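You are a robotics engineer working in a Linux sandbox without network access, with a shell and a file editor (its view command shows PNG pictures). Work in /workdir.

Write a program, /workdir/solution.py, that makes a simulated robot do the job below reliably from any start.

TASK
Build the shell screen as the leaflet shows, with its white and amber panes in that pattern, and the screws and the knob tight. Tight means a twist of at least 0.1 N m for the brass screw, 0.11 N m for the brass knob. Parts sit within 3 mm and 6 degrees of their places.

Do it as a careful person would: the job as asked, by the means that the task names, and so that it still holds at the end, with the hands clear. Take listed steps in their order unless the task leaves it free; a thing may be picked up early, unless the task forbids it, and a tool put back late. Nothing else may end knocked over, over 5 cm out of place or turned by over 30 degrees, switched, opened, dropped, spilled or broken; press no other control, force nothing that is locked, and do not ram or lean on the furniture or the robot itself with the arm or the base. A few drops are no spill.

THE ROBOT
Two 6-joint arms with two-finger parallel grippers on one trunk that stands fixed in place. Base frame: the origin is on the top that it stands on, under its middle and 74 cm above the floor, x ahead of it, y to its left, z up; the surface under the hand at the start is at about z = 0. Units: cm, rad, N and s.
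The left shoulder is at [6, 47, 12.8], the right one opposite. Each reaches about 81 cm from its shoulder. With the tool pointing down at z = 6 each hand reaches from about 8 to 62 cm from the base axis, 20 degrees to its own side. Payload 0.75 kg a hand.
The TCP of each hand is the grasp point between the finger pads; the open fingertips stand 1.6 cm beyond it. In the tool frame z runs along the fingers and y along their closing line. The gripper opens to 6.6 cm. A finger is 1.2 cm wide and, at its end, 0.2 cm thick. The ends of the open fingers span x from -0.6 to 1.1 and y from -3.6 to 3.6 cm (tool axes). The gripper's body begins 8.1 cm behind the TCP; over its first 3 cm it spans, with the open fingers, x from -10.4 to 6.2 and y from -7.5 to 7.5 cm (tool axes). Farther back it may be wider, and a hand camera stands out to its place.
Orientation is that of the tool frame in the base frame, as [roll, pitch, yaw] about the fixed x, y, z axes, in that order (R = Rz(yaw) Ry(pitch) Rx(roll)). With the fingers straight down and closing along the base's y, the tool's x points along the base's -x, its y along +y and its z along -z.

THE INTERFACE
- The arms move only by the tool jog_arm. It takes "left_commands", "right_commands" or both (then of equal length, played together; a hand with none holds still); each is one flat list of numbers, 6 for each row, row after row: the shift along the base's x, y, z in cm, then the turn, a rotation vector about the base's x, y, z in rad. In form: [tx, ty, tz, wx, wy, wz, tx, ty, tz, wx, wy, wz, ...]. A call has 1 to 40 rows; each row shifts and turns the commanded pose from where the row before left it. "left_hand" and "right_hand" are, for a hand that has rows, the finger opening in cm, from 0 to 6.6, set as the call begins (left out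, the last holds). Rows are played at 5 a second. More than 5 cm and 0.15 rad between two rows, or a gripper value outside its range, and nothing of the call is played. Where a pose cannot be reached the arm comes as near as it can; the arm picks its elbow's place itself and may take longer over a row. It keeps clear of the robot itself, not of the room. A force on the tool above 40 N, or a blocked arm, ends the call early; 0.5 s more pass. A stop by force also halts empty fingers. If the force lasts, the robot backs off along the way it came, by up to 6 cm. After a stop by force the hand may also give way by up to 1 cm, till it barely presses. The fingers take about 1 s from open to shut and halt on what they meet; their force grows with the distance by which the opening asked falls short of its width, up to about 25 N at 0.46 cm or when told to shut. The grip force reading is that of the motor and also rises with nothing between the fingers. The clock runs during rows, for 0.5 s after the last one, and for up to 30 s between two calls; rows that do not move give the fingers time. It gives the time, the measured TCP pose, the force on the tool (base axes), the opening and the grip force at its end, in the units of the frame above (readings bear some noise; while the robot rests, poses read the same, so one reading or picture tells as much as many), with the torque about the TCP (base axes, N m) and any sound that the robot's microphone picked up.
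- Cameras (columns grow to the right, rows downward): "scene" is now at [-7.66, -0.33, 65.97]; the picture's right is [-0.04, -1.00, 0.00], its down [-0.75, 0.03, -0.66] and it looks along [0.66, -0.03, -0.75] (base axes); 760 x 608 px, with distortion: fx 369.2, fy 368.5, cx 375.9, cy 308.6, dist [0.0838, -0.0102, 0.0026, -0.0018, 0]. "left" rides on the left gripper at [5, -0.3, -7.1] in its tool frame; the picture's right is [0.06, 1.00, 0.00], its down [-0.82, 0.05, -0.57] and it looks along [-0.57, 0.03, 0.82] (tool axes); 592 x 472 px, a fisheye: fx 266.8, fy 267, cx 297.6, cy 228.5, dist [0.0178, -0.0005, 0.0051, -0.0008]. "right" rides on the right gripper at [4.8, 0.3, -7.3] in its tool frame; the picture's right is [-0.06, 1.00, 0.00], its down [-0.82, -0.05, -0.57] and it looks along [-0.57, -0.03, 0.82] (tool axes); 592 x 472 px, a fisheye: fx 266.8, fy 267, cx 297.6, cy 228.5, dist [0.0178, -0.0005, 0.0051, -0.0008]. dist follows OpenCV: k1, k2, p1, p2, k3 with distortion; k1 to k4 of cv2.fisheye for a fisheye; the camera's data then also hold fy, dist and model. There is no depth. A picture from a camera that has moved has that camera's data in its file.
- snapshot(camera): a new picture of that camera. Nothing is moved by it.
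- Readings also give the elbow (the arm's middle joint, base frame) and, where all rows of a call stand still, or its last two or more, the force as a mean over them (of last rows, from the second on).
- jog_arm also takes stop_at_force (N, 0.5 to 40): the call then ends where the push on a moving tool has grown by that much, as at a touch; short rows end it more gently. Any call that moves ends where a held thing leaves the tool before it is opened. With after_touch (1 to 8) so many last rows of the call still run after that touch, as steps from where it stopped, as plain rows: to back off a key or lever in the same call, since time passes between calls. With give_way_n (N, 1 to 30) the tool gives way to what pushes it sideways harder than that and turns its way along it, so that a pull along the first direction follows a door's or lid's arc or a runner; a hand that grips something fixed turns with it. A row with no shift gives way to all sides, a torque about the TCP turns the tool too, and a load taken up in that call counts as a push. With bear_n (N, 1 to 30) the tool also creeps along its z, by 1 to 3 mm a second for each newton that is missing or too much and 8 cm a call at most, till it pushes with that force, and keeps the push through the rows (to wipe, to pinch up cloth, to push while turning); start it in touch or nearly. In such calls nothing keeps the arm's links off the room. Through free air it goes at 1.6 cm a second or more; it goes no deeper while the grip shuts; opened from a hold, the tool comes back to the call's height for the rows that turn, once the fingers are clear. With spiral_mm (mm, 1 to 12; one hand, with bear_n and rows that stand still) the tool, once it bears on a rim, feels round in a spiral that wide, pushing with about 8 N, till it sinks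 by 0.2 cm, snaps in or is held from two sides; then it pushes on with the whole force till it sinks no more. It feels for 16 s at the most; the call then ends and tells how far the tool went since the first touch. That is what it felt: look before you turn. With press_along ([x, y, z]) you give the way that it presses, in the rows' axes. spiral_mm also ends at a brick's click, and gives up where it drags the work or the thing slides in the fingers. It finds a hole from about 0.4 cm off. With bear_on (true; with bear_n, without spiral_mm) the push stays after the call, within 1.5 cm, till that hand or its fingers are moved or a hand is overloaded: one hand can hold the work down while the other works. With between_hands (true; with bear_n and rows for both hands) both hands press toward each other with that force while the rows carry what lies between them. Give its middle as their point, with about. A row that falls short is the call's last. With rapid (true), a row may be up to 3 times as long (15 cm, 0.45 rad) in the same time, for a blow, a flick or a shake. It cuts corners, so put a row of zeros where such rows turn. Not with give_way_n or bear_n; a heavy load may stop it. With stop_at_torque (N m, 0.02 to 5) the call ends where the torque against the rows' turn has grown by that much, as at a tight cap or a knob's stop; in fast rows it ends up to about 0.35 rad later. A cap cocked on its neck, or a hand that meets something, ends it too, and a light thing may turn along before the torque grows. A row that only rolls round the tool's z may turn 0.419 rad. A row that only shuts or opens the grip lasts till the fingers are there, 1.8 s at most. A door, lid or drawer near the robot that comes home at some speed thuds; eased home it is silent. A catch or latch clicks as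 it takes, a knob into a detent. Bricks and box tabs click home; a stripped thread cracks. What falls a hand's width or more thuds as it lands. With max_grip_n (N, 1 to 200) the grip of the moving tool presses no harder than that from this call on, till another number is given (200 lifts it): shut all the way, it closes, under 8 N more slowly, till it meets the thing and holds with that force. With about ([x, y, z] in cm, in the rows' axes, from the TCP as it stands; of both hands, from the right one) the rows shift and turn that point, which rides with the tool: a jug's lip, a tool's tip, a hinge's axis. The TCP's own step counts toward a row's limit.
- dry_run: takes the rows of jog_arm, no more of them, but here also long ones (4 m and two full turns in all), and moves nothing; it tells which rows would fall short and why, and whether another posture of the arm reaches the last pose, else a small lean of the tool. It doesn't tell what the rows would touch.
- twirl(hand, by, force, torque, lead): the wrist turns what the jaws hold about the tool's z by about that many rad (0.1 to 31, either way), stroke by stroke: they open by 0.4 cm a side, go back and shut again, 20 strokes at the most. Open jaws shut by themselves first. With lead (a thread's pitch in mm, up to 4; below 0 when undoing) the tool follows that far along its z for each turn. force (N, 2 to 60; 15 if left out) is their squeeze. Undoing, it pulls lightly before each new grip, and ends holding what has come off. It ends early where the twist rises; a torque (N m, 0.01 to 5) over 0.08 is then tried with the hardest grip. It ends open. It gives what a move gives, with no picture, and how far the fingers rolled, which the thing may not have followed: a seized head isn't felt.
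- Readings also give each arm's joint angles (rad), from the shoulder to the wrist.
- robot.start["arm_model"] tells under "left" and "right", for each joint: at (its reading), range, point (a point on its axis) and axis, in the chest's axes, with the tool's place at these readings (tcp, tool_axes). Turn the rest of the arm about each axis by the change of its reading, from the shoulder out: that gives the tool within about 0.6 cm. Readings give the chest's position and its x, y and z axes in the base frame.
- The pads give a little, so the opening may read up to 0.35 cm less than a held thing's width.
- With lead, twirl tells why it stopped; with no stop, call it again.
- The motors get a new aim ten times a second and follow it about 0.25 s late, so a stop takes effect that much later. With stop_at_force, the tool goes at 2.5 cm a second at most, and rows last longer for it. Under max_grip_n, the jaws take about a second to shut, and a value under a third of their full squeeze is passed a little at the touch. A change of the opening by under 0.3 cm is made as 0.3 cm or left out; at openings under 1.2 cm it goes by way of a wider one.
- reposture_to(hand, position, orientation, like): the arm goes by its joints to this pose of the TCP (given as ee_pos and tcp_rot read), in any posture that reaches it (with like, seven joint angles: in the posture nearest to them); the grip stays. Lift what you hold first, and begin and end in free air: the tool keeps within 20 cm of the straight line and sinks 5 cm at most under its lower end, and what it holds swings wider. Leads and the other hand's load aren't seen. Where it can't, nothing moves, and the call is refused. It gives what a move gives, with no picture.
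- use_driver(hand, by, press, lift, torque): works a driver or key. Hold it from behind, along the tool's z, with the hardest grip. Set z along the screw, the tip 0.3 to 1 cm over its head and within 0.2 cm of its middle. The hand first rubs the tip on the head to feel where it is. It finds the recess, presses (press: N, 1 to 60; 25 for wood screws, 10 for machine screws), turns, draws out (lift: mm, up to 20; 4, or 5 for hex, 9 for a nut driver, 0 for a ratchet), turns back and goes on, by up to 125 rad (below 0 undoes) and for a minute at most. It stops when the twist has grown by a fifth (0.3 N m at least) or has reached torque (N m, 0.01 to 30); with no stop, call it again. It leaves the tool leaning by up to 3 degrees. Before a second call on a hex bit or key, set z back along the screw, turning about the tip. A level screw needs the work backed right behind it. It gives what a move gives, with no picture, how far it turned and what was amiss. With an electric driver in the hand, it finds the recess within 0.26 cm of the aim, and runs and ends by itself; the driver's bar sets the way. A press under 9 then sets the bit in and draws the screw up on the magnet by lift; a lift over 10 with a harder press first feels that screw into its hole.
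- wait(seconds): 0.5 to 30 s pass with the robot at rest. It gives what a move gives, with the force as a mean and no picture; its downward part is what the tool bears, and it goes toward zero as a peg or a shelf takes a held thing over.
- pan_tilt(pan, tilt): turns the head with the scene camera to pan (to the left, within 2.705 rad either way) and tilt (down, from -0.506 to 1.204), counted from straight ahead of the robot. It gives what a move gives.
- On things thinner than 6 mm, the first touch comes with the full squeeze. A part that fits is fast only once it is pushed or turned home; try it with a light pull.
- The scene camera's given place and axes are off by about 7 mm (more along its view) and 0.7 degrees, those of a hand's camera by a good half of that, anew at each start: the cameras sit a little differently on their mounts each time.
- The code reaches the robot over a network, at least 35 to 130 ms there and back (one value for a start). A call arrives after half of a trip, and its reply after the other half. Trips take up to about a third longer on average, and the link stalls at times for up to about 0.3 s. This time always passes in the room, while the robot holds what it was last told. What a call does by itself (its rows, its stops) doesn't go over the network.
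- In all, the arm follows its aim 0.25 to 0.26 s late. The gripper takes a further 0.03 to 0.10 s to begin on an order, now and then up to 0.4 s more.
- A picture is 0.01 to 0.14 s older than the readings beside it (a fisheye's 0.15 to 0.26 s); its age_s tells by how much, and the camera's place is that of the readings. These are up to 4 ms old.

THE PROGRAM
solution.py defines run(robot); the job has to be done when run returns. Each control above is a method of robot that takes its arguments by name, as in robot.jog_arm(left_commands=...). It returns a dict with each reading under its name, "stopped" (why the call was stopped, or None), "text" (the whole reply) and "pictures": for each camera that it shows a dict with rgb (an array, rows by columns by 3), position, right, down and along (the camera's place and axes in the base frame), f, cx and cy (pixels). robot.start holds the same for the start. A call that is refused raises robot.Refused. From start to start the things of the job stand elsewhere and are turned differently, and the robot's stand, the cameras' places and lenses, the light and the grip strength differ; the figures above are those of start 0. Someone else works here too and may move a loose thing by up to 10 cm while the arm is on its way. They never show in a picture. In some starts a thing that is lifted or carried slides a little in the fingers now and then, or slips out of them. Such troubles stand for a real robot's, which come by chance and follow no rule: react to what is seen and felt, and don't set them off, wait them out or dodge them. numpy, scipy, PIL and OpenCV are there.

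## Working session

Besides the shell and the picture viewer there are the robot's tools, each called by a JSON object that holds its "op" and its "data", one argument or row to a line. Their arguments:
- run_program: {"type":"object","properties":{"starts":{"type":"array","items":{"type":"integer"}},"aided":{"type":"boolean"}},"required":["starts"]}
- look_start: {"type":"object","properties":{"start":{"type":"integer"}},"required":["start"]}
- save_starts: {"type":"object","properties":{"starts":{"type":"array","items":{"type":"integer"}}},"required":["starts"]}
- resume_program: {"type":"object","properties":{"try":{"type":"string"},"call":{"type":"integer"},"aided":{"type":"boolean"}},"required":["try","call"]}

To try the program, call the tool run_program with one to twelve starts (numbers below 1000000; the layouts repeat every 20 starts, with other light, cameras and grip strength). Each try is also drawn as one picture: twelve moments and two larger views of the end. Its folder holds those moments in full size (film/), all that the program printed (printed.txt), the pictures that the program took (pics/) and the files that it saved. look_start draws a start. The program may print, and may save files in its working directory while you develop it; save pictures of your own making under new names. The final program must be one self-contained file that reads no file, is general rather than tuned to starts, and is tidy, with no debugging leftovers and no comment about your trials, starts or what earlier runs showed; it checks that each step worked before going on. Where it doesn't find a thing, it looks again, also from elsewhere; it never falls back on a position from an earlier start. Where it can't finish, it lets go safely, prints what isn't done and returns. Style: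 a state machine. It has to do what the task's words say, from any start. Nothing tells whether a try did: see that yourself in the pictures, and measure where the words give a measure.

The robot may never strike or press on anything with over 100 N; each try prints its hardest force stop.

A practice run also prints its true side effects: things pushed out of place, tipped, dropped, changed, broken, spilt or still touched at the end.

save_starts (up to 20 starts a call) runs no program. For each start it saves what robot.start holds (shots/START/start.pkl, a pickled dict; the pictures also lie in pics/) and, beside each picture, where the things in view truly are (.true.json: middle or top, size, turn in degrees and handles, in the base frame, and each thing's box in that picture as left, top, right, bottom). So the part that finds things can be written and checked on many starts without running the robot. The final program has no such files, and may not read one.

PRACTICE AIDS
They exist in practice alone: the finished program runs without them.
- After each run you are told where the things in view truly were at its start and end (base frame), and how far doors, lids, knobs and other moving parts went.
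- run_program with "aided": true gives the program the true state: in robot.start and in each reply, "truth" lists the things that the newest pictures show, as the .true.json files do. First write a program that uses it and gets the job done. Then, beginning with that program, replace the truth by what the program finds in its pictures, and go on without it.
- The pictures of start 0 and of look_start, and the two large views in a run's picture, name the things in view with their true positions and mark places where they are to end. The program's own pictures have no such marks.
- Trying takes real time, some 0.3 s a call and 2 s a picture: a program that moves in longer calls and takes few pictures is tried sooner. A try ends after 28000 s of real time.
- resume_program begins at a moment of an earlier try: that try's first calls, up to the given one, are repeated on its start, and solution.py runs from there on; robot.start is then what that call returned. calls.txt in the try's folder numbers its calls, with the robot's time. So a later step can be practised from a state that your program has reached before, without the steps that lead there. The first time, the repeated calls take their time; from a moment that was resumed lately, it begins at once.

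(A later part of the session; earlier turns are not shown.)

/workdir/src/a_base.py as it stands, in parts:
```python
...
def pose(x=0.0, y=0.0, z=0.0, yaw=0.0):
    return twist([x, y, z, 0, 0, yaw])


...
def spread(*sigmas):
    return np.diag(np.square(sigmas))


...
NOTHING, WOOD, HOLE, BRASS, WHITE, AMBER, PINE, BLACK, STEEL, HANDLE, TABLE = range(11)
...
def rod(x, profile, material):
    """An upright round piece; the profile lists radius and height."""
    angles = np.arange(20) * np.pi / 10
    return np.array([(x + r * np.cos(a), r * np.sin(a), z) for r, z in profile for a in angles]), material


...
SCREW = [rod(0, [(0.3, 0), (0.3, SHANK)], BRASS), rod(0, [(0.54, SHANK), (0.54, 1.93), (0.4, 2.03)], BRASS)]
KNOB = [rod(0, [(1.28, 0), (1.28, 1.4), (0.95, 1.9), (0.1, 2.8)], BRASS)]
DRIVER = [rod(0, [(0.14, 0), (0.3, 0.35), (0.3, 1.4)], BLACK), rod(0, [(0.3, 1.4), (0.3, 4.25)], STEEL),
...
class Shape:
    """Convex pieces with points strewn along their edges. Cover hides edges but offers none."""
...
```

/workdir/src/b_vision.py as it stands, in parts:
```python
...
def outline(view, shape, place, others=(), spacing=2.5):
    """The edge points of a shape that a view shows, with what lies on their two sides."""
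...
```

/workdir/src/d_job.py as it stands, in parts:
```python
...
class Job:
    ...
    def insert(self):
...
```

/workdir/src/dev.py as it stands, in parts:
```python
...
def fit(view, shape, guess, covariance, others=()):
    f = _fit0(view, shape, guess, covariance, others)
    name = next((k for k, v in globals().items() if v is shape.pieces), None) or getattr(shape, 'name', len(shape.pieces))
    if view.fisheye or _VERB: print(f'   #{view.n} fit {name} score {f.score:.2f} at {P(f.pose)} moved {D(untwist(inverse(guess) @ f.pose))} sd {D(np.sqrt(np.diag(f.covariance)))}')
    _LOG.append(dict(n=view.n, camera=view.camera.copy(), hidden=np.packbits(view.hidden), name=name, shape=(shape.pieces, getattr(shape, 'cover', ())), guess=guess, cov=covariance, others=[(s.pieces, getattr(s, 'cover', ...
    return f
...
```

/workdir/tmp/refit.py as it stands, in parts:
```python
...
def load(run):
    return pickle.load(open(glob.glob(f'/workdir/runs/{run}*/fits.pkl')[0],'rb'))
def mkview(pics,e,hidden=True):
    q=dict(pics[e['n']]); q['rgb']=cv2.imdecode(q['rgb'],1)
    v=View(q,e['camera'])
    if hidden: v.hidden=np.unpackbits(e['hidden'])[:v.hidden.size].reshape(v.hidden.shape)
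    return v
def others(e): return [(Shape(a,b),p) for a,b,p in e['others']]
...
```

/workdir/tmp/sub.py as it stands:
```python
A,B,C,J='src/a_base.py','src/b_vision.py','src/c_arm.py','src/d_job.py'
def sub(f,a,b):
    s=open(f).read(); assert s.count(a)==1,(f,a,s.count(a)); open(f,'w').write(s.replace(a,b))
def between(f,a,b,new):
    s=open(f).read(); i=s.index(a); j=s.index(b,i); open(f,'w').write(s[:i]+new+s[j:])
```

```bash
cd /workdir && python3 - <<'E'
import sys; sys.path.insert(0,'tmp')
from sub import *
sub(A,'KNOB = [rod(0, [(1.28, 0), (1.28, 1.4), (0.95, 1.9), (0.1, 2.8)], BRASS)]','KNOB = [rod(0, [(1.31, 0), (1.31, 1.5), (1.22, 1.75), (1.08, 1.92), (0.1, 2.8)], BRASS)]')
E
cat > tmp/k4.py <<'E'
import sys; sys.path.insert(0,'tmp')
from refit import *
pics,log=load('032'); sh=Shape(KNOB)
for n in (845,847):
    e=[e for e in log if e['n']==n][-1]; v=mkview(pics,e)
    g=e['pose'].copy(); g[2,3]=.4
    for k in range(3):
        f=fit(v,sh,g,spread(.3,.3,.2,.01,.01,.03)); g=f.pose; print(n,round(f.score,2),g[:3,3])
for n,true in ((856,(24.05,-3.08,20.73)),(862,(24.36,-2.97,19.27)),(865,(24.26,-2.75,18.36)),(869,None),(874,None),(880,None),(895,None)):
    e=[e for e in log if e['n']==n][-1]; v=mkview(pics,e); e2=[e for e in log if e['n']==n+1][-1]; w=mkview(pics,e2)
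    g=e['pose'].copy(); g[:3,3]=true if true else g[:3,3]+[.25,-.05,-.5]
    for k in range(3):
        f=fit(v,sh,g,spread(.12,.03,.1,.015,.03,.01),others(e)); g=f.pose
        s=fit(w,sh,g,spread(.12,.03,.1,.015,.03,.01),others(e2))
        print(n,true,'own',round(f.score,2),g[:3,3],'side',round(s.score,2),s.pose[:3,3],len(outline(w,sh,g).points))
E
python3 tmp/k4.py
```

```text
845 0.87 [ 42.54 -29.19   0.39]
845 0.88 [ 42.55 -29.19   0.37]
845 0.87 [ 42.55 -29.18   0.38]
847 0.79 [ 42.6  -29.19   0.48]
847 0.8 [ 42.6  -29.19   0.48]
847 0.82 [ 42.6  -29.19   0.48]
856 (24.05, -3.08, 20.73) own 0.78 [24.03 -3.04 20.74] side 0.95 [24.14 -3.07 20.79] 20
856 (24.05, -3.08, 20.73) own 0.73 [24.03 -3.04 20.74] side 0.95 [24.14 -3.06 20.78] 20
856 (24.05, -3.08, 20.73) own 0.8 [24.03 -3.03 20.76] side 1.0 [24.14 -3.06 20.8 ] 20
862 (24.36, -2.97, 19.27) own 0.81 [24.34 -2.95 19.28] side 1.0 [24.43 -2.97 19.32] 17
862 (24.36, -2.97, 19.27) own 0.87 [24.34 -2.94 19.3 ] side 1.0 [24.44 -2.96 19.34] 16
862 (24.36, -2.97, 19.27) own 0.82 [24.33 -2.94 19.3 ] side 1.0 [24.43 -2.96 19.33] 16
865 (24.26, -2.75, 18.36) own 0.83 [24.19 -2.75 18.42] side 0.9 [24.27 -2.77 18.45] 16
865 (24.26, -2.75, 18.36) own 0.88 [24.18 -2.75 18.43] side 0.9 [24.26 -2.77 18.45] 16
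865 (24.26, -2.75, 18.36) own 0.76 [24.18 -2.76 18.42] side 0.89 [24.26 -2.77 18.44] 16
869 None own 0.79 [24.42 -2.94 18.99] side 0.86 [24.5  -2.96 19.06] 17
869 None own 0.84 [24.41 -2.95 19.  ] side 0.94 [24.5  -2.97 19.06] 17
869 None own 0.82 [24.41 -2.95 19.  ] side 0.98 [24.41 -2.95 19.04] 17
874 None own 0.85 [24.55 -3.   18.99] side 1.0 [24.6  -3.01 19.02] 8
874 None own 0.86 [24.54 -3.   19.01] side 1.0 [24.57 -3.01 19.02] 7
874 None own 0.89 [24.54 -3.   19.01] side 1.0 [24.59 -3.02 19.02] 7
880 None own 0.58 [24.64 -2.95 18.89] side 0.0 [24.64 -2.95 18.89] 7
880 None own 0.76 [24.6  -2.94 18.99] side 0.0 [24.6  -2.94 18.99] 5
880 None own 0.81 [24.58 -2.93 19.03] side 0.0 [24.58 -2.93 19.03] 6
895 None own 0.82 [24.44 -3.02 19.02] side 0.0 [24.44 -3.02 19.02] 7
895 None own 0.86 [24.42 -3.02 19.05] side 0.0 [24.42 -3.02 19.05] 6
895 None own 0.87 [24.41 -3.02 19.05] side 0.0 [24.41 -3.02 19.05] 6
```

```bash
cd /workdir; ls; wc -l src/*.py
```

```text
build.py
pics
runs
shots
solution.py
src
start0
tmp
  226 src/a_base.py
  261 src/b_vision.py
  324 src/c_arm.py
  662 src/d_job.py
   81 src/dev.py
   25 src/t_search.py
   24 src/t_tow.py
   38 src/x1.py
   49 src/x2.py
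   55 src/x3.py
   27 src/x4.py
   96 src/x5.py
    4 src/x6.py
 1872 total
```

```bash
cd /workdir; cat src/a_base.py
```

```text
"""Builds the shell screen: posts, lower panes, cross bars, upper panes, rail, screws, knob.

The head camera finds each thing roughly. The hand cameras then fit its edges to a model, both
where it lies and in the fingers. Sightings of the frame keep the arms calibrated. A state machine
(class Job) takes the parts through the leaflet's order and checks each step.

Units are cm and rad. A pose is a 4 x 4 matrix, in the base frame unless said otherwise.
"""
import itertools
from collections import namedtuple
from enum import Enum

import cv2
import numpy as np
from scipy.linalg import block_diag
from scipy.spatial import ConvexHull
from scipy.spatial.transform import Rotation


class Trouble(Exception):
    """A step did not work out."""


# ---------------------------------------------------------------------------------------------
# Rigid motions
# ---------------------------------------------------------------------------------------------

def twist(six):
    """The pose for a shift and a rotation vector."""
    matrix = np.eye(4)
    matrix[:3, 3] = six[:3]
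    matrix[:3, :3] = Rotation.from_rotvec(six[3:]).as_matrix()
    return matrix


def untwist(matrix):
    return np.r_[matrix[:3, 3], Rotation.from_matrix(matrix[:3, :3]).as_rotvec()]


def pose(x=0.0, y=0.0, z=0.0, yaw=0.0):
    return twist([x, y, z, 0, 0, yaw])


def inverse(matrix):
    return np.linalg.inv(matrix)


def carry(matrix, points):
    return np.asarray(points) @ matrix[:3, :3].T + matrix[:3, 3]


def adjoint(matrix):
    """Maps a small twist in a pose's own axes to the same motion in its parent's axes."""
    turn = matrix[:3, :3]
    return np.block([[turn, np.cross(matrix[:3, 3], turn.T).T], [np.zeros((3, 3)), turn]])


def gap(goal, start):
    """The shift and the turn, in base axes, that lead from one pose to another."""
    turn = Rotation.from_matrix(goal[:3, :3] @ start[:3, :3].T)
    return np.r_[goal[:3, 3] - start[:3, 3], turn.as_rotvec()]


def nudged(matrix, six):
    """A pose after a shift and a turn in base axes."""
    return pose(*matrix[:3, 3]) @ twist(six) @ pose(*-matrix[:3, 3]) @ matrix


def heading(matrix):
    return np.arctan2(matrix[1, 0], matrix[0, 0])


def wrap(angle):
    return (angle + np.pi) % (2 * np.pi) - np.pi


def direction(angle):
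    return np.array([np.cos(angle), np.sin(angle)])


def spread(*sigmas):
    return np.diag(np.square(sigmas))


def raised(matrix, height):
    return pose(z=height) @ matrix


HALF_TURN = pose(yaw=np.pi)
DOWNWARD = twist([0, 0, 0, 0, np.pi, 0])


def hand(x=0.0, y=0.0, z=0.0, yaw=0.0, tilt=0.0):
    """A tool pose with the fingers down. The camera looks towards yaw; tilt swings them that way."""
    return pose(x, y, z, yaw) @ twist([0, 0, 0, 0, -tilt, 0]) @ DOWNWARD


# ---------------------------------------------------------------------------------------------
# Models of the things, as convex pieces. The origin is under the middle, x runs lengthwise.
# ---------------------------------------------------------------------------------------------

NOTHING, WOOD, HOLE, BRASS, WHITE, AMBER, PINE, BLACK, STEEL, HANDLE, TABLE = range(11)

TRAY_FLOOR = 0.4
BASE_TOP = 2.91
POST_TOP = 16.8
POST_LENGTH = 15.7
TENON = 1.81
BAY = 6.74
END_POST = 10.4
SCREW_HOLE = 10.58
BAR_HEIGHT = 1.55
RAIL_HEIGHT = 1.68
STUD_TOP = 2.85
SHANK = 1.56
SCREW_HEAD = 0.47


def box(x0, x1, y0, y1, z0, z1, material=WOOD):
    return np.array(list(itertools.product((x0, x1), (y0, y1), (z0, z1))), float), material


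def slab(half_x, half_y, z0, z1, material=WOOD):
    return box(-half_x, half_x, -half_y, half_y, z0, z1, material)


def rod(x, profile, material):
    """An upright round piece; the profile lists radius and height."""
    angles = np.arange(20) * np.pi / 10
    return np.array([(x + r * np.cos(a), r * np.sin(a), z) for r, z in profile for a in angles]), material


def cheeks(x0, x1, z0, z1):
    """The two walls of a groove with its flared mouth."""
    outline = ((0.8, z0), (0.16, z0), (0.16, z1 - 1.0), (0.54, z1), (0.8, z1))
    return [(np.array([(x, side * y, z) for x in (x0, x1) for y, z in outline]), WOOD) for side in (1, -1)]


def moved(pieces, matrix):
    return [(carry(matrix, corners), material) for corners, material in pieces]


def both_ends(pieces):
    return pieces + moved(pieces, HALF_TURN)


def pane(material):
    outline = ((2.8, 0.0), (3.0, 0.2), (3.0, 5.8), (2.8, 6.0))
    return [(np.array([(s * x, y, z) for s in (1, -1) for y in (-0.125, 0.125) for x, z in outline]), material)]


FRAME = [slab(12.14, 4.4, 0.79, BASE_TOP), slab(12.5, 5.0, 0.22, 0.79)] + both_ends(
    [box(9.82, 11.41, -0.8, 0.8, BASE_TOP, POST_TOP), *cheeks(9.36, 9.82, BASE_TOP, POST_TOP),
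     box(2.89, 3.85, -0.82, 0.82, BASE_TOP - 0.01, BASE_TOP + 0.002, HOLE),
     rod(SCREW_HOLE, [(0.315, POST_TOP - 0.01), (0.315, POST_TOP + 0.002)], HOLE)])
POST = [slab(0.3, 0.8, TENON, POST_LENGTH), slab(0.44, 0.76, 0.1, TENON)] + both_ends(
    cheeks(0.3, 0.74, TENON, POST_LENGTH))
BAR = [slab(2.5, 0.575, 0, BAR_HEIGHT)] + both_ends([box(2.5, 2.98, -0.125, 0.125, 0, BAR_HEIGHT)])
RAIL = [slab(12.05, 1.256, 0, RAIL_HEIGHT), rod(0, [(0.28, RAIL_HEIGHT), (0.28, STUD_TOP)], BRASS)] + both_ends(
    [rod(SCREW_HOLE, [(0.34, RAIL_HEIGHT - 0.01), (0.34, RAIL_HEIGHT + 0.002)], HOLE)])
SCREW = [rod(0, [(0.3, 0), (0.3, SHANK)], BRASS), rod(0, [(0.54, SHANK), (0.54, 1.93), (0.4, 2.03)], BRASS)]
KNOB = [rod(0, [(1.31, 0), (1.31, 1.5), (1.22, 1.75), (1.08, 1.92), (0.1, 2.8)], BRASS)]
DRIVER = [rod(0, [(0.14, 0), (0.3, 0.35), (0.3, 1.4)], BLACK), rod(0, [(0.3, 1.4), (0.3, 4.25)], STEEL),
          rod(0, [(1.31, 4.25), (1.45, 4.5), (1.36, 5.4)], BRASS),
          rod(0, [(1.36, 5.4), (1.74, 6.43), (1.8, 8.67)], BLACK),
          rod(0, [(1.8, 8.67), (1.45, 9.15), (0.7, 9.5)], BRASS)]
HOLDER = [slab(1.81, 2.01, 0, 1.93, PINE)]
RACK = [slab(11.6, 3.925, 0, 1.53, PINE)]
BLOCK = [slab(3.31, 1.42, 0, 0.88, PINE)]

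# One finger in the tool frame, y counted from its pad: its outline as the hand camera sees it,
# and hulls of all that it hides.
FINGER_OUTLINE = np.array([(1.66, 1.84, -2.47), (1.19, 0.79, -0.07), (0.89, 0.02, 1.53),
                           (-0.11, -0.01, 1.45), (-2.1, 0.55, -3.95)])
FINGER_HULLS = [np.r_[FINGER_OUTLINE, [(-2.35, 0.65, -5.0), (1.9, 2.4, -4.5)]],
                np.array([(1.85 + 0.85 * np.cos(a), y, -5.05 + 0.85 * np.sin(a))
                          for a in np.arange(12) * np.pi / 6 for y in (0.75, 3.1)]
                         + list(itertools.product((-1.9, 2.2), (0.77, 3.1), (-5.7, -7.5))))]
FINGERTIP = 1.55


class Shape:
    """Convex pieces with points strewn along their edges. Cover hides edges but offers none."""

    SPACING = 0.08

    def __init__(self, pieces, cover=()):
        self.pieces = pieces
        self.solids = []
        for corners, material in [*pieces, *cover]:
            planes = ConvexHull(corners).equations
            self.solids.append((planes[np.unique(planes.round(5), axis=0, return_index=True)[1]], material))
        strewn = [edge for corners, _ in pieces for edge in self._edges(corners)]
        self.points, self.tangents, self.faces = map(np.concatenate, zip(*strewn))

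    def _edges(self, corners):
        hull = ConvexHull(corners)
        normals = hull.equations[:, :3]
        for i, neighbours in enumerate(hull.neighbors):
            for j in neighbours[neighbours > i]:
                a, b = corners[np.intersect1d(hull.simplices[i], hull.simplices[j])]
                length = np.linalg.norm(b - a)
                if normals[i] @ normals[j] < 0.9999 and length > 0.05:
                    count = max(1, round(length / self.SPACING))
                    yield (a + np.outer((np.arange(count) + 0.5) / count, b - a),
                           np.tile((b - a) / length, (count, 1)), np.tile(normals[[i, j]], (count, 1, 1)))


def cast(origin, rays, bodies):
    """What each ray meets first among bodies (shape, pose): distance, material and normal."""
    count = len(rays)
    distance, materials, normals = np.full(count, 1e3), np.full(count, NOTHING), np.zeros((count, 3))
    for shape, place in bodies:
        start, ways = carry(inverse(place), origin), rays @ place[:3, :3]
        for planes, material in shape.solids:
            slope = ways @ planes[:, :3].T
            slope[np.abs(slope) < 1e-9] = 1e-9
            crossing = -(planes[:, :3] @ start + planes[:, 3]) / slope
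            entries = np.where(slope < 0, crossing, -np.inf)
            entry = entries.max(1)
            hit = (entry > 0) & (entry < np.where(slope > 0, crossing, np.inf).min(1)) & (entry < distance - 1e-6)
            distance[hit], materials[hit] = entry[hit], material
            normals[hit] = planes[entries[hit].argmax(1), :3] @ place[:3, :3].T
    return distance, materials, normals
```

```bash
cd /workdir; cat src/b_vision.py
```

```text
# ---------------------------------------------------------------------------------------------
# Vision
# ---------------------------------------------------------------------------------------------

TABLE_COLOUR = np.array([150, 183, 153], np.float32)

Outline = namedtuple("Outline", "points tangents normals materials upness free")
Fit = namedtuple("Fit", "pose covariance score")
Footprint = namedtuple("Footprint", "length width height material")


def above(value, threshold, softness):
    return 0.5 + 0.5 * np.tanh((value - threshold) / (2 * softness))


def likeness(rgb, material):
    """How much colours look like a material, from 0 to 1."""
    r, g, b = np.moveaxis(rgb, -1, 0)
    red, yellow = (r - g) / (r + g + 16), (g - b) / (g + b + 16)
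    if material == WOOD:
        return above(red, 0.19, 0.035)
    if material == PINE:
        return above(red, 0.015, 0.012) * above(0.19, red, 0.02) * above(yellow, 0.12, 0.03) * above(g, 55, 10)
    if material == BRASS:
        return above(yellow, 0.27, 0.04) * above(0.26, red, 0.03)
    if material == AMBER:
        return above(yellow, 0.33, 0.04) * above(0.32, red, 0.03)
    if material == WHITE:
        return above(0.16, yellow, 0.025) * above(red, -0.04, 0.015) * above(g, 85, 12)
    if material == BLACK:
        return above(75, rgb.max(-1), 10) * above(0.25, np.abs(red), 0.04)
    if material == TABLE:
        return above(-0.05, red, 0.01)
    if material == HANDLE:
        return np.maximum(likeness(rgb, BRASS), likeness(rgb, BLACK))
    return np.ones_like(r)


def sample(image, pixels):
    """An image's values at fractional pixels."""
    flat = pixels.reshape(-1, 2).astype(np.float32)
    rows = np.r_[flat, np.zeros((-len(flat) % 1024, 2), np.float32)].reshape(-1, 1024, 2)
    values = cv2.remap(image, rows, None, cv2.INTER_LINEAR, borderMode=cv2.BORDER_REPLICATE)
    return values.reshape((-1,) + image.shape[2:])[:len(flat)].reshape(pixels.shape[:-1] + image.shape[2:])


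def camera_pose(picture):
    matrix = pose(*picture["position"])
    matrix[:3, :3] = Rotation.from_matrix(np.c_[picture["right"], picture["down"], picture["along"]]).as_matrix()
    return matrix


class View:
    """A picture, balanced on the table's colour, with its lens and its camera's pose."""

    IMAGE_CIRCLE = 292

    def __init__(self, picture, camera):
        self.camera = camera
        self.fisheye = picture["model"] == "fisheye"
        self.focal = np.array([picture["f"], picture["fy"]])
        self.centre = np.array([picture["cx"], picture["cy"]])
        self.distortion = np.array(picture["dist"], float)
        self.rgb = picture["rgb"].astype(np.float32)
        r, g, b = np.moveaxis(self.rgb, -1, 0)
        table = (g > 1.06 * r) & (g < 1.7 * r) & (g > b) & (g > 70)
        if table.mean() > 0.005:
            self.rgb *= TABLE_COLOUR / np.median(self.rgb[table], 0)
        self.hidden = np.pad(np.zeros(np.subtract(r.shape, 12), np.uint8), 6, constant_values=1)
        if self.fisheye:
            rows, columns = np.indices(r.shape)
            self.hidden[np.hypot(columns - self.centre[0], rows - self.centre[1]) > self.IMAGE_CIRCLE] = 1

    def _bend(self, x, y):
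        """The lens's distortion of ideal image coordinates."""
        k, r2 = self.distortion, x * x + y * y
        if self.fisheye:
            scale = 1 + r2 * (k[0] + r2 * (k[1] + r2 * (k[2] + r2 * k[3])))
            return np.stack([x * scale, y * scale], -1)
        scale = 1 + r2 * (k[0] + r2 * (k[1] + r2 * k[4]))
        return np.stack([x * scale + 2 * k[2] * x * y + k[3] * (r2 + 2 * x * x),
                         y * scale + 2 * k[3] * x * y + k[2] * (r2 + 2 * y * y)], -1)

    def project(self, points):
        x, y, z = np.moveaxis(carry(inverse(self.camera), points), -1, 0)
        radius = np.hypot(x, y) + 1e-9
        scale = (np.minimum(np.arctan2(radius, z), 1.6) / radius if self.fisheye
                 else 1 / np.maximum(z, radius / 2))
        return self.centre + self.focal * self._bend(x * scale, y * scale)

    def rays(self, pixels):
        wanted = (pixels - self.centre) / self.focal
        ideal = wanted.copy()
        for _ in range(10):
            ideal += wanted - self._bend(ideal[..., 0], ideal[..., 1])
        radius = np.linalg.norm(ideal, axis=-1, keepdims=True) + 1e-9
        angle = radius if self.fisheye else np.arctan(radius)
        return np.concatenate([ideal / radius * np.sin(angle), np.cos(angle)], -1) @ self.camera[:3, :3].T

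    def hide(self, corners, margin=3):
        """Leaves out what lies behind a convex body."""
        shares = np.linspace(0, 1, 6)[:, None, None, None]
        pixels = self.project((corners[:, None] * shares + corners * (1 - shares)).reshape(-1, 3))
        hull = cv2.convexHull(pixels.round().astype(np.int32))
        cv2.fillConvexPoly(self.hidden, hull, 1)
        cv2.polylines(self.hidden, [hull], True, 1, 2 * margin + 1)

    def shows(self, pixels):
        return sample(self.hidden, pixels) == 0

    def across(self, place, points, tangents):
        """Where edge points appear, and the normals of their edges there."""
        pixels = self.project(carry(place, points))
        along = self.project(carry(place, points + 0.01 * tangents)) - pixels
        return pixels, along[:, ::-1] * [-1, 1] / (np.linalg.norm(along, axis=1, keepdims=True) + 1e-12)

    def sensitivity(self, place, points, normals):
        """How far edge points move across their edges for each part of a twist of the pose."""
        points_here = carry(place, points)
        pixels = self.project(points_here)
        shift = np.stack([((self.project(points_here + 1e-3 * axis) - pixels) * normals).sum(1) / 1e-3
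                          for axis in place[:3, :3].T], -1)
        return np.c_[shift, np.cross(points, shift)]


def outline(view, shape, place, others=(), spacing=2.5):
    """The edge points of a shape that a view shows, with what lies on their two sides."""
    eye = view.camera[:3, 3]
    facing = np.einsum("nij,nj->ni", shape.faces, carry(inverse(place), eye) - shape.points) > 0
    smooth = (shape.faces[:, 0] * shape.faces[:, 1]).sum(1) > 0.8
    pixels, normals = view.across(place, shape.points, shape.tangents)
    index = np.flatnonzero(facing.any(1) & ~(smooth & facing.all(1)))
    steps = np.minimum(np.linalg.norm(np.diff(pixels[index], axis=0, prepend=0), axis=1), spacing)
    index = index[(np.diff(np.cumsum(steps) // spacing, prepend=-1) > 0)]
    index = index[view.shows(pixels[index])]
    probes = pixels[index] + np.array([-0.05, 0.05, -2, 2])[:, None, None] * normals[index]
    depth, materials, faces = (np.reshape(a, (4, len(index)) + a.shape[1:])
                               for a in cast(eye, view.rays(probes.reshape(-1, 2)), [(shape, place), *others]))

    def alike(a, b):
        return (materials[a] == materials[b]) & ((materials[a] == NOTHING) | ((faces[a] * faces[b]).sum(1) > 0.8))

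    beyond = depth[:2] - np.linalg.norm(carry(place, shape.points[index]) - eye, axis=1)
    keep = (np.abs(beyond.min(0)) < 0.08) & (~alike(0, 1) | (beyond.max(0) > 1.0))
    return Outline(shape.points[index][keep], shape.tangents[index][keep], normals[index][keep],
                   materials[:2].T[keep], faces[:2, :, 2].T[keep], (alike(0, 2) & alike(1, 3))[keep])


def silhouettes(view, edges, materials):
    """For each material: its likeness map, the edge points that bound it, and their outward normals."""
    for material in materials:
        inside = edges.materials == material
        bounds = inside.sum(1) == 1
        if bounds.any():
            outward = edges.normals[bounds] * np.where(inside[bounds, :1], 1, -1)
            yield likeness(view.rgb, material), edges.points[bounds], outward


def align_colours(view, groups, guess, covariance):
    """The pose, among random ones about a guess, whose silhouettes suit the colours best."""
    random = np.random.default_rng(0)
    count = sum(len(points) for _, points, _ in groups)
    slopes = np.concatenate([view.sensitivity(guess, points, outward) for _, points, outward in groups])
    prior = np.linalg.inv(covariance)
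    tries = np.r_[np.zeros((1, 6)), random.multivariate_normal(np.zeros(6), covariance, 2000)]
    for blur in (5, 3, 2, 1.3):
        turns = Rotation.from_rotvec(tries[:, 3:]).as_matrix().transpose(0, 2, 1)
        scores = -0.004 * np.einsum("ki,ij,kj->k", tries, prior, tries)
        for image, points, outward in groups:
            soft = cv2.GaussianBlur(image, (0, 0), 0.6 * blur)
            pixels = view.project(carry(guess, points @ turns + tries[:, None, :3]))
            inside, outside = sample(soft, pixels - blur * outward), sample(soft, pixels + blur * outward)
            scores += (inside * (1 - outside)).sum(1) / count
        best = tries[np.argsort(-scores)[:24]]
        scatter = np.linalg.inv(4 * prior + slopes.T @ slopes / count / (0.45 * blur) ** 2)
        tries = np.r_[best, np.repeat(best, 30, 0) + random.multivariate_normal(np.zeros(6), scatter, 720)]
    return guess @ twist(best[0])


def measure_edges(view, edges, place, reach):
    """The picture's edge nearest to each model edge: its pixel, its normal and its quality."""
    pixels, normals = view.across(place, edges.points, edges.tangents)
    offsets = np.arange(-reach - 2, reach + 2.01, 0.5)
    line = pixels[:, None] + offsets[:, None] * normals[:, None]
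    colours = np.mean([sample(view.rgb, line + k * normals[:, None, ::-1] * [1, -1]) for k in (-1, 0, 1)], 0)
    sides, offsets = (colours[:, :-8], colours[:, 8:]), offsets[4:-4]
    contrast = np.linalg.norm(colours[:, 6:-2] - colours[:, 2:-6], axis=2)
    quality = contrast / (contrast + 20)
    for side in (0, 1):
        for material in set(edges.materials[:, side]) - {NOTHING, HOLE}:
            here = edges.materials[:, side] == material
            quality[here] *= 0.15 + 0.85 * likeness(sides[side][here], material)
            here &= edges.materials[:, 1 - side] == NOTHING
            quality[here] *= 1 - 0.7 * likeness(sides[1 - side][here], material)
    light = np.where(edges.materials == HOLE, -2, edges.upness)
    shaded = (edges.materials[:, 0] == edges.materials[:, 1]) | (edges.materials == HOLE).any(1)
    brighter = (shaded * (light[:, 1] - light[:, 0]))[:, None]
    quality *= (np.abs(brighter) < 0.5) | ((sides[1] - sides[0]).sum(2) * brighter > 0)
    peaks = quality[:, 1:-1] * (contrast[:, 1:-1] >= contrast[:, :-2]) * (contrast[:, 1:-1] > contrast[:, 2:])
    best = (peaks * np.exp(-(offsets[1:-1] / reach) ** 2)).argmax(1)
    rows = np.arange(len(best))
    left, middle, right = (contrast[rows, best + k] for k in range(3))
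    found = offsets[best + 1] + 0.25 * np.clip((left - right) / np.minimum(left - 2 * middle + right, -1e-6), -1, 1)
    return pixels + found[:, None] * normals, normals, peaks[rows, best]


def align_edges(view, edges, place, guess, covariance):
    """Refines a pose until its edges lie on the picture's. The score is the share that does."""
    prior = np.linalg.inv(covariance)
    for reach in (4, 3, 2):
        targets, normals, quality = measure_edges(view, edges, place, reach)
        for _ in range(4):
            slopes = view.sensitivity(place, edges.points, normals)
            misses = ((targets - view.project(carry(place, edges.points))) * normals).sum(1)
            weights = quality * np.where(edges.free, 1, 0.3) / (1 + (misses / (0.3 * reach)) ** 2)
            information = prior + slopes.T @ (slopes * weights[:, None])
            pull = slopes.T @ (weights * misses) - prior @ untwist(inverse(guess) @ place)
            place = place @ twist(np.linalg.solve(information, pull))
    telling = np.where(edges.materials[:, 0] != edges.materials[:, 1], 1, 0.2)
    score = np.average((np.abs(misses) < 1) * np.minimum(quality / 0.3, 1), weights=telling)
    return Fit(place, np.linalg.inv(information), score)


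def fit(view, shape, guess, covariance, others=()):
    """Fits a shape to a view. The covariance is that of a twist in the guess's own axes."""
    materials = {material for _, material in shape.pieces} - {HOLE}
    groups = list(silhouettes(view, outline(view, shape, guess, others, spacing=5), materials))
    if sum(len(points) for _, points, _ in groups) < 5:
        return Fit(guess, covariance, 0.0)
    place = align_colours(view, groups, guess, covariance)
    edges = outline(view, shape, place, others)
    if len(edges.points) < 10:
        return Fit(guess, covariance, 0.0)
    return align_edges(view, edges, place, guess, covariance)


def search(view, footprint, floor, area, count):
    """Poses in an area (x0, x1, y0, y1) where a low block may stand, the likeliest first."""
    cell = 0.25
    length, width, height, material = footprint
    x, y = np.meshgrid(np.arange(area[0], area[1], cell), np.arange(area[2], area[3], cell))
    pixels = view.project(np.stack([x, y, np.full_like(x, floor + 0.6 * height)], -1))
    plan = sample(likeness(view.rgb, material), pixels) * view.shows(pixels)
    margin = 0.3 + 0.45 * height
    radius = np.ceil((np.hypot(length, width) / 2 + margin + 1.5) / cell)
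    kx, ky = np.meshgrid(*[np.arange(-radius, radius + 1) * cell] * 2)
    yaws, scores = np.radians(np.arange(-90, 90, 4)), []
    for yaw in yaws:
        outside = np.maximum(np.abs(kx * np.cos(yaw) + ky * np.sin(yaw)) - length / 2,
                             np.abs(ky * np.cos(yaw) - kx * np.sin(yaw)) - width / 2)
        body, ring = above(0, outside, 0.1), above(outside, margin, 0.1) * above(margin + 0.8, outside, 0.1)
        scores.append(cv2.filter2D(plan, -1, body / body.sum() - 1.5 * ring / ring.sum()))
    best, turns = np.max(scores, 0), yaws[np.argmax(scores, 0)]
    found = []
    while len(found) < count and best.max() > 0.15:
        peak = np.unravel_index(best.argmax(), best.shape)
        found.append(pose(x[peak], y[peak], floor, turns[peak]))
        best[np.hypot(x - x[peak], y - y[peak]) < max(length, width) / 2 + 0.5] = 0
    return found
```

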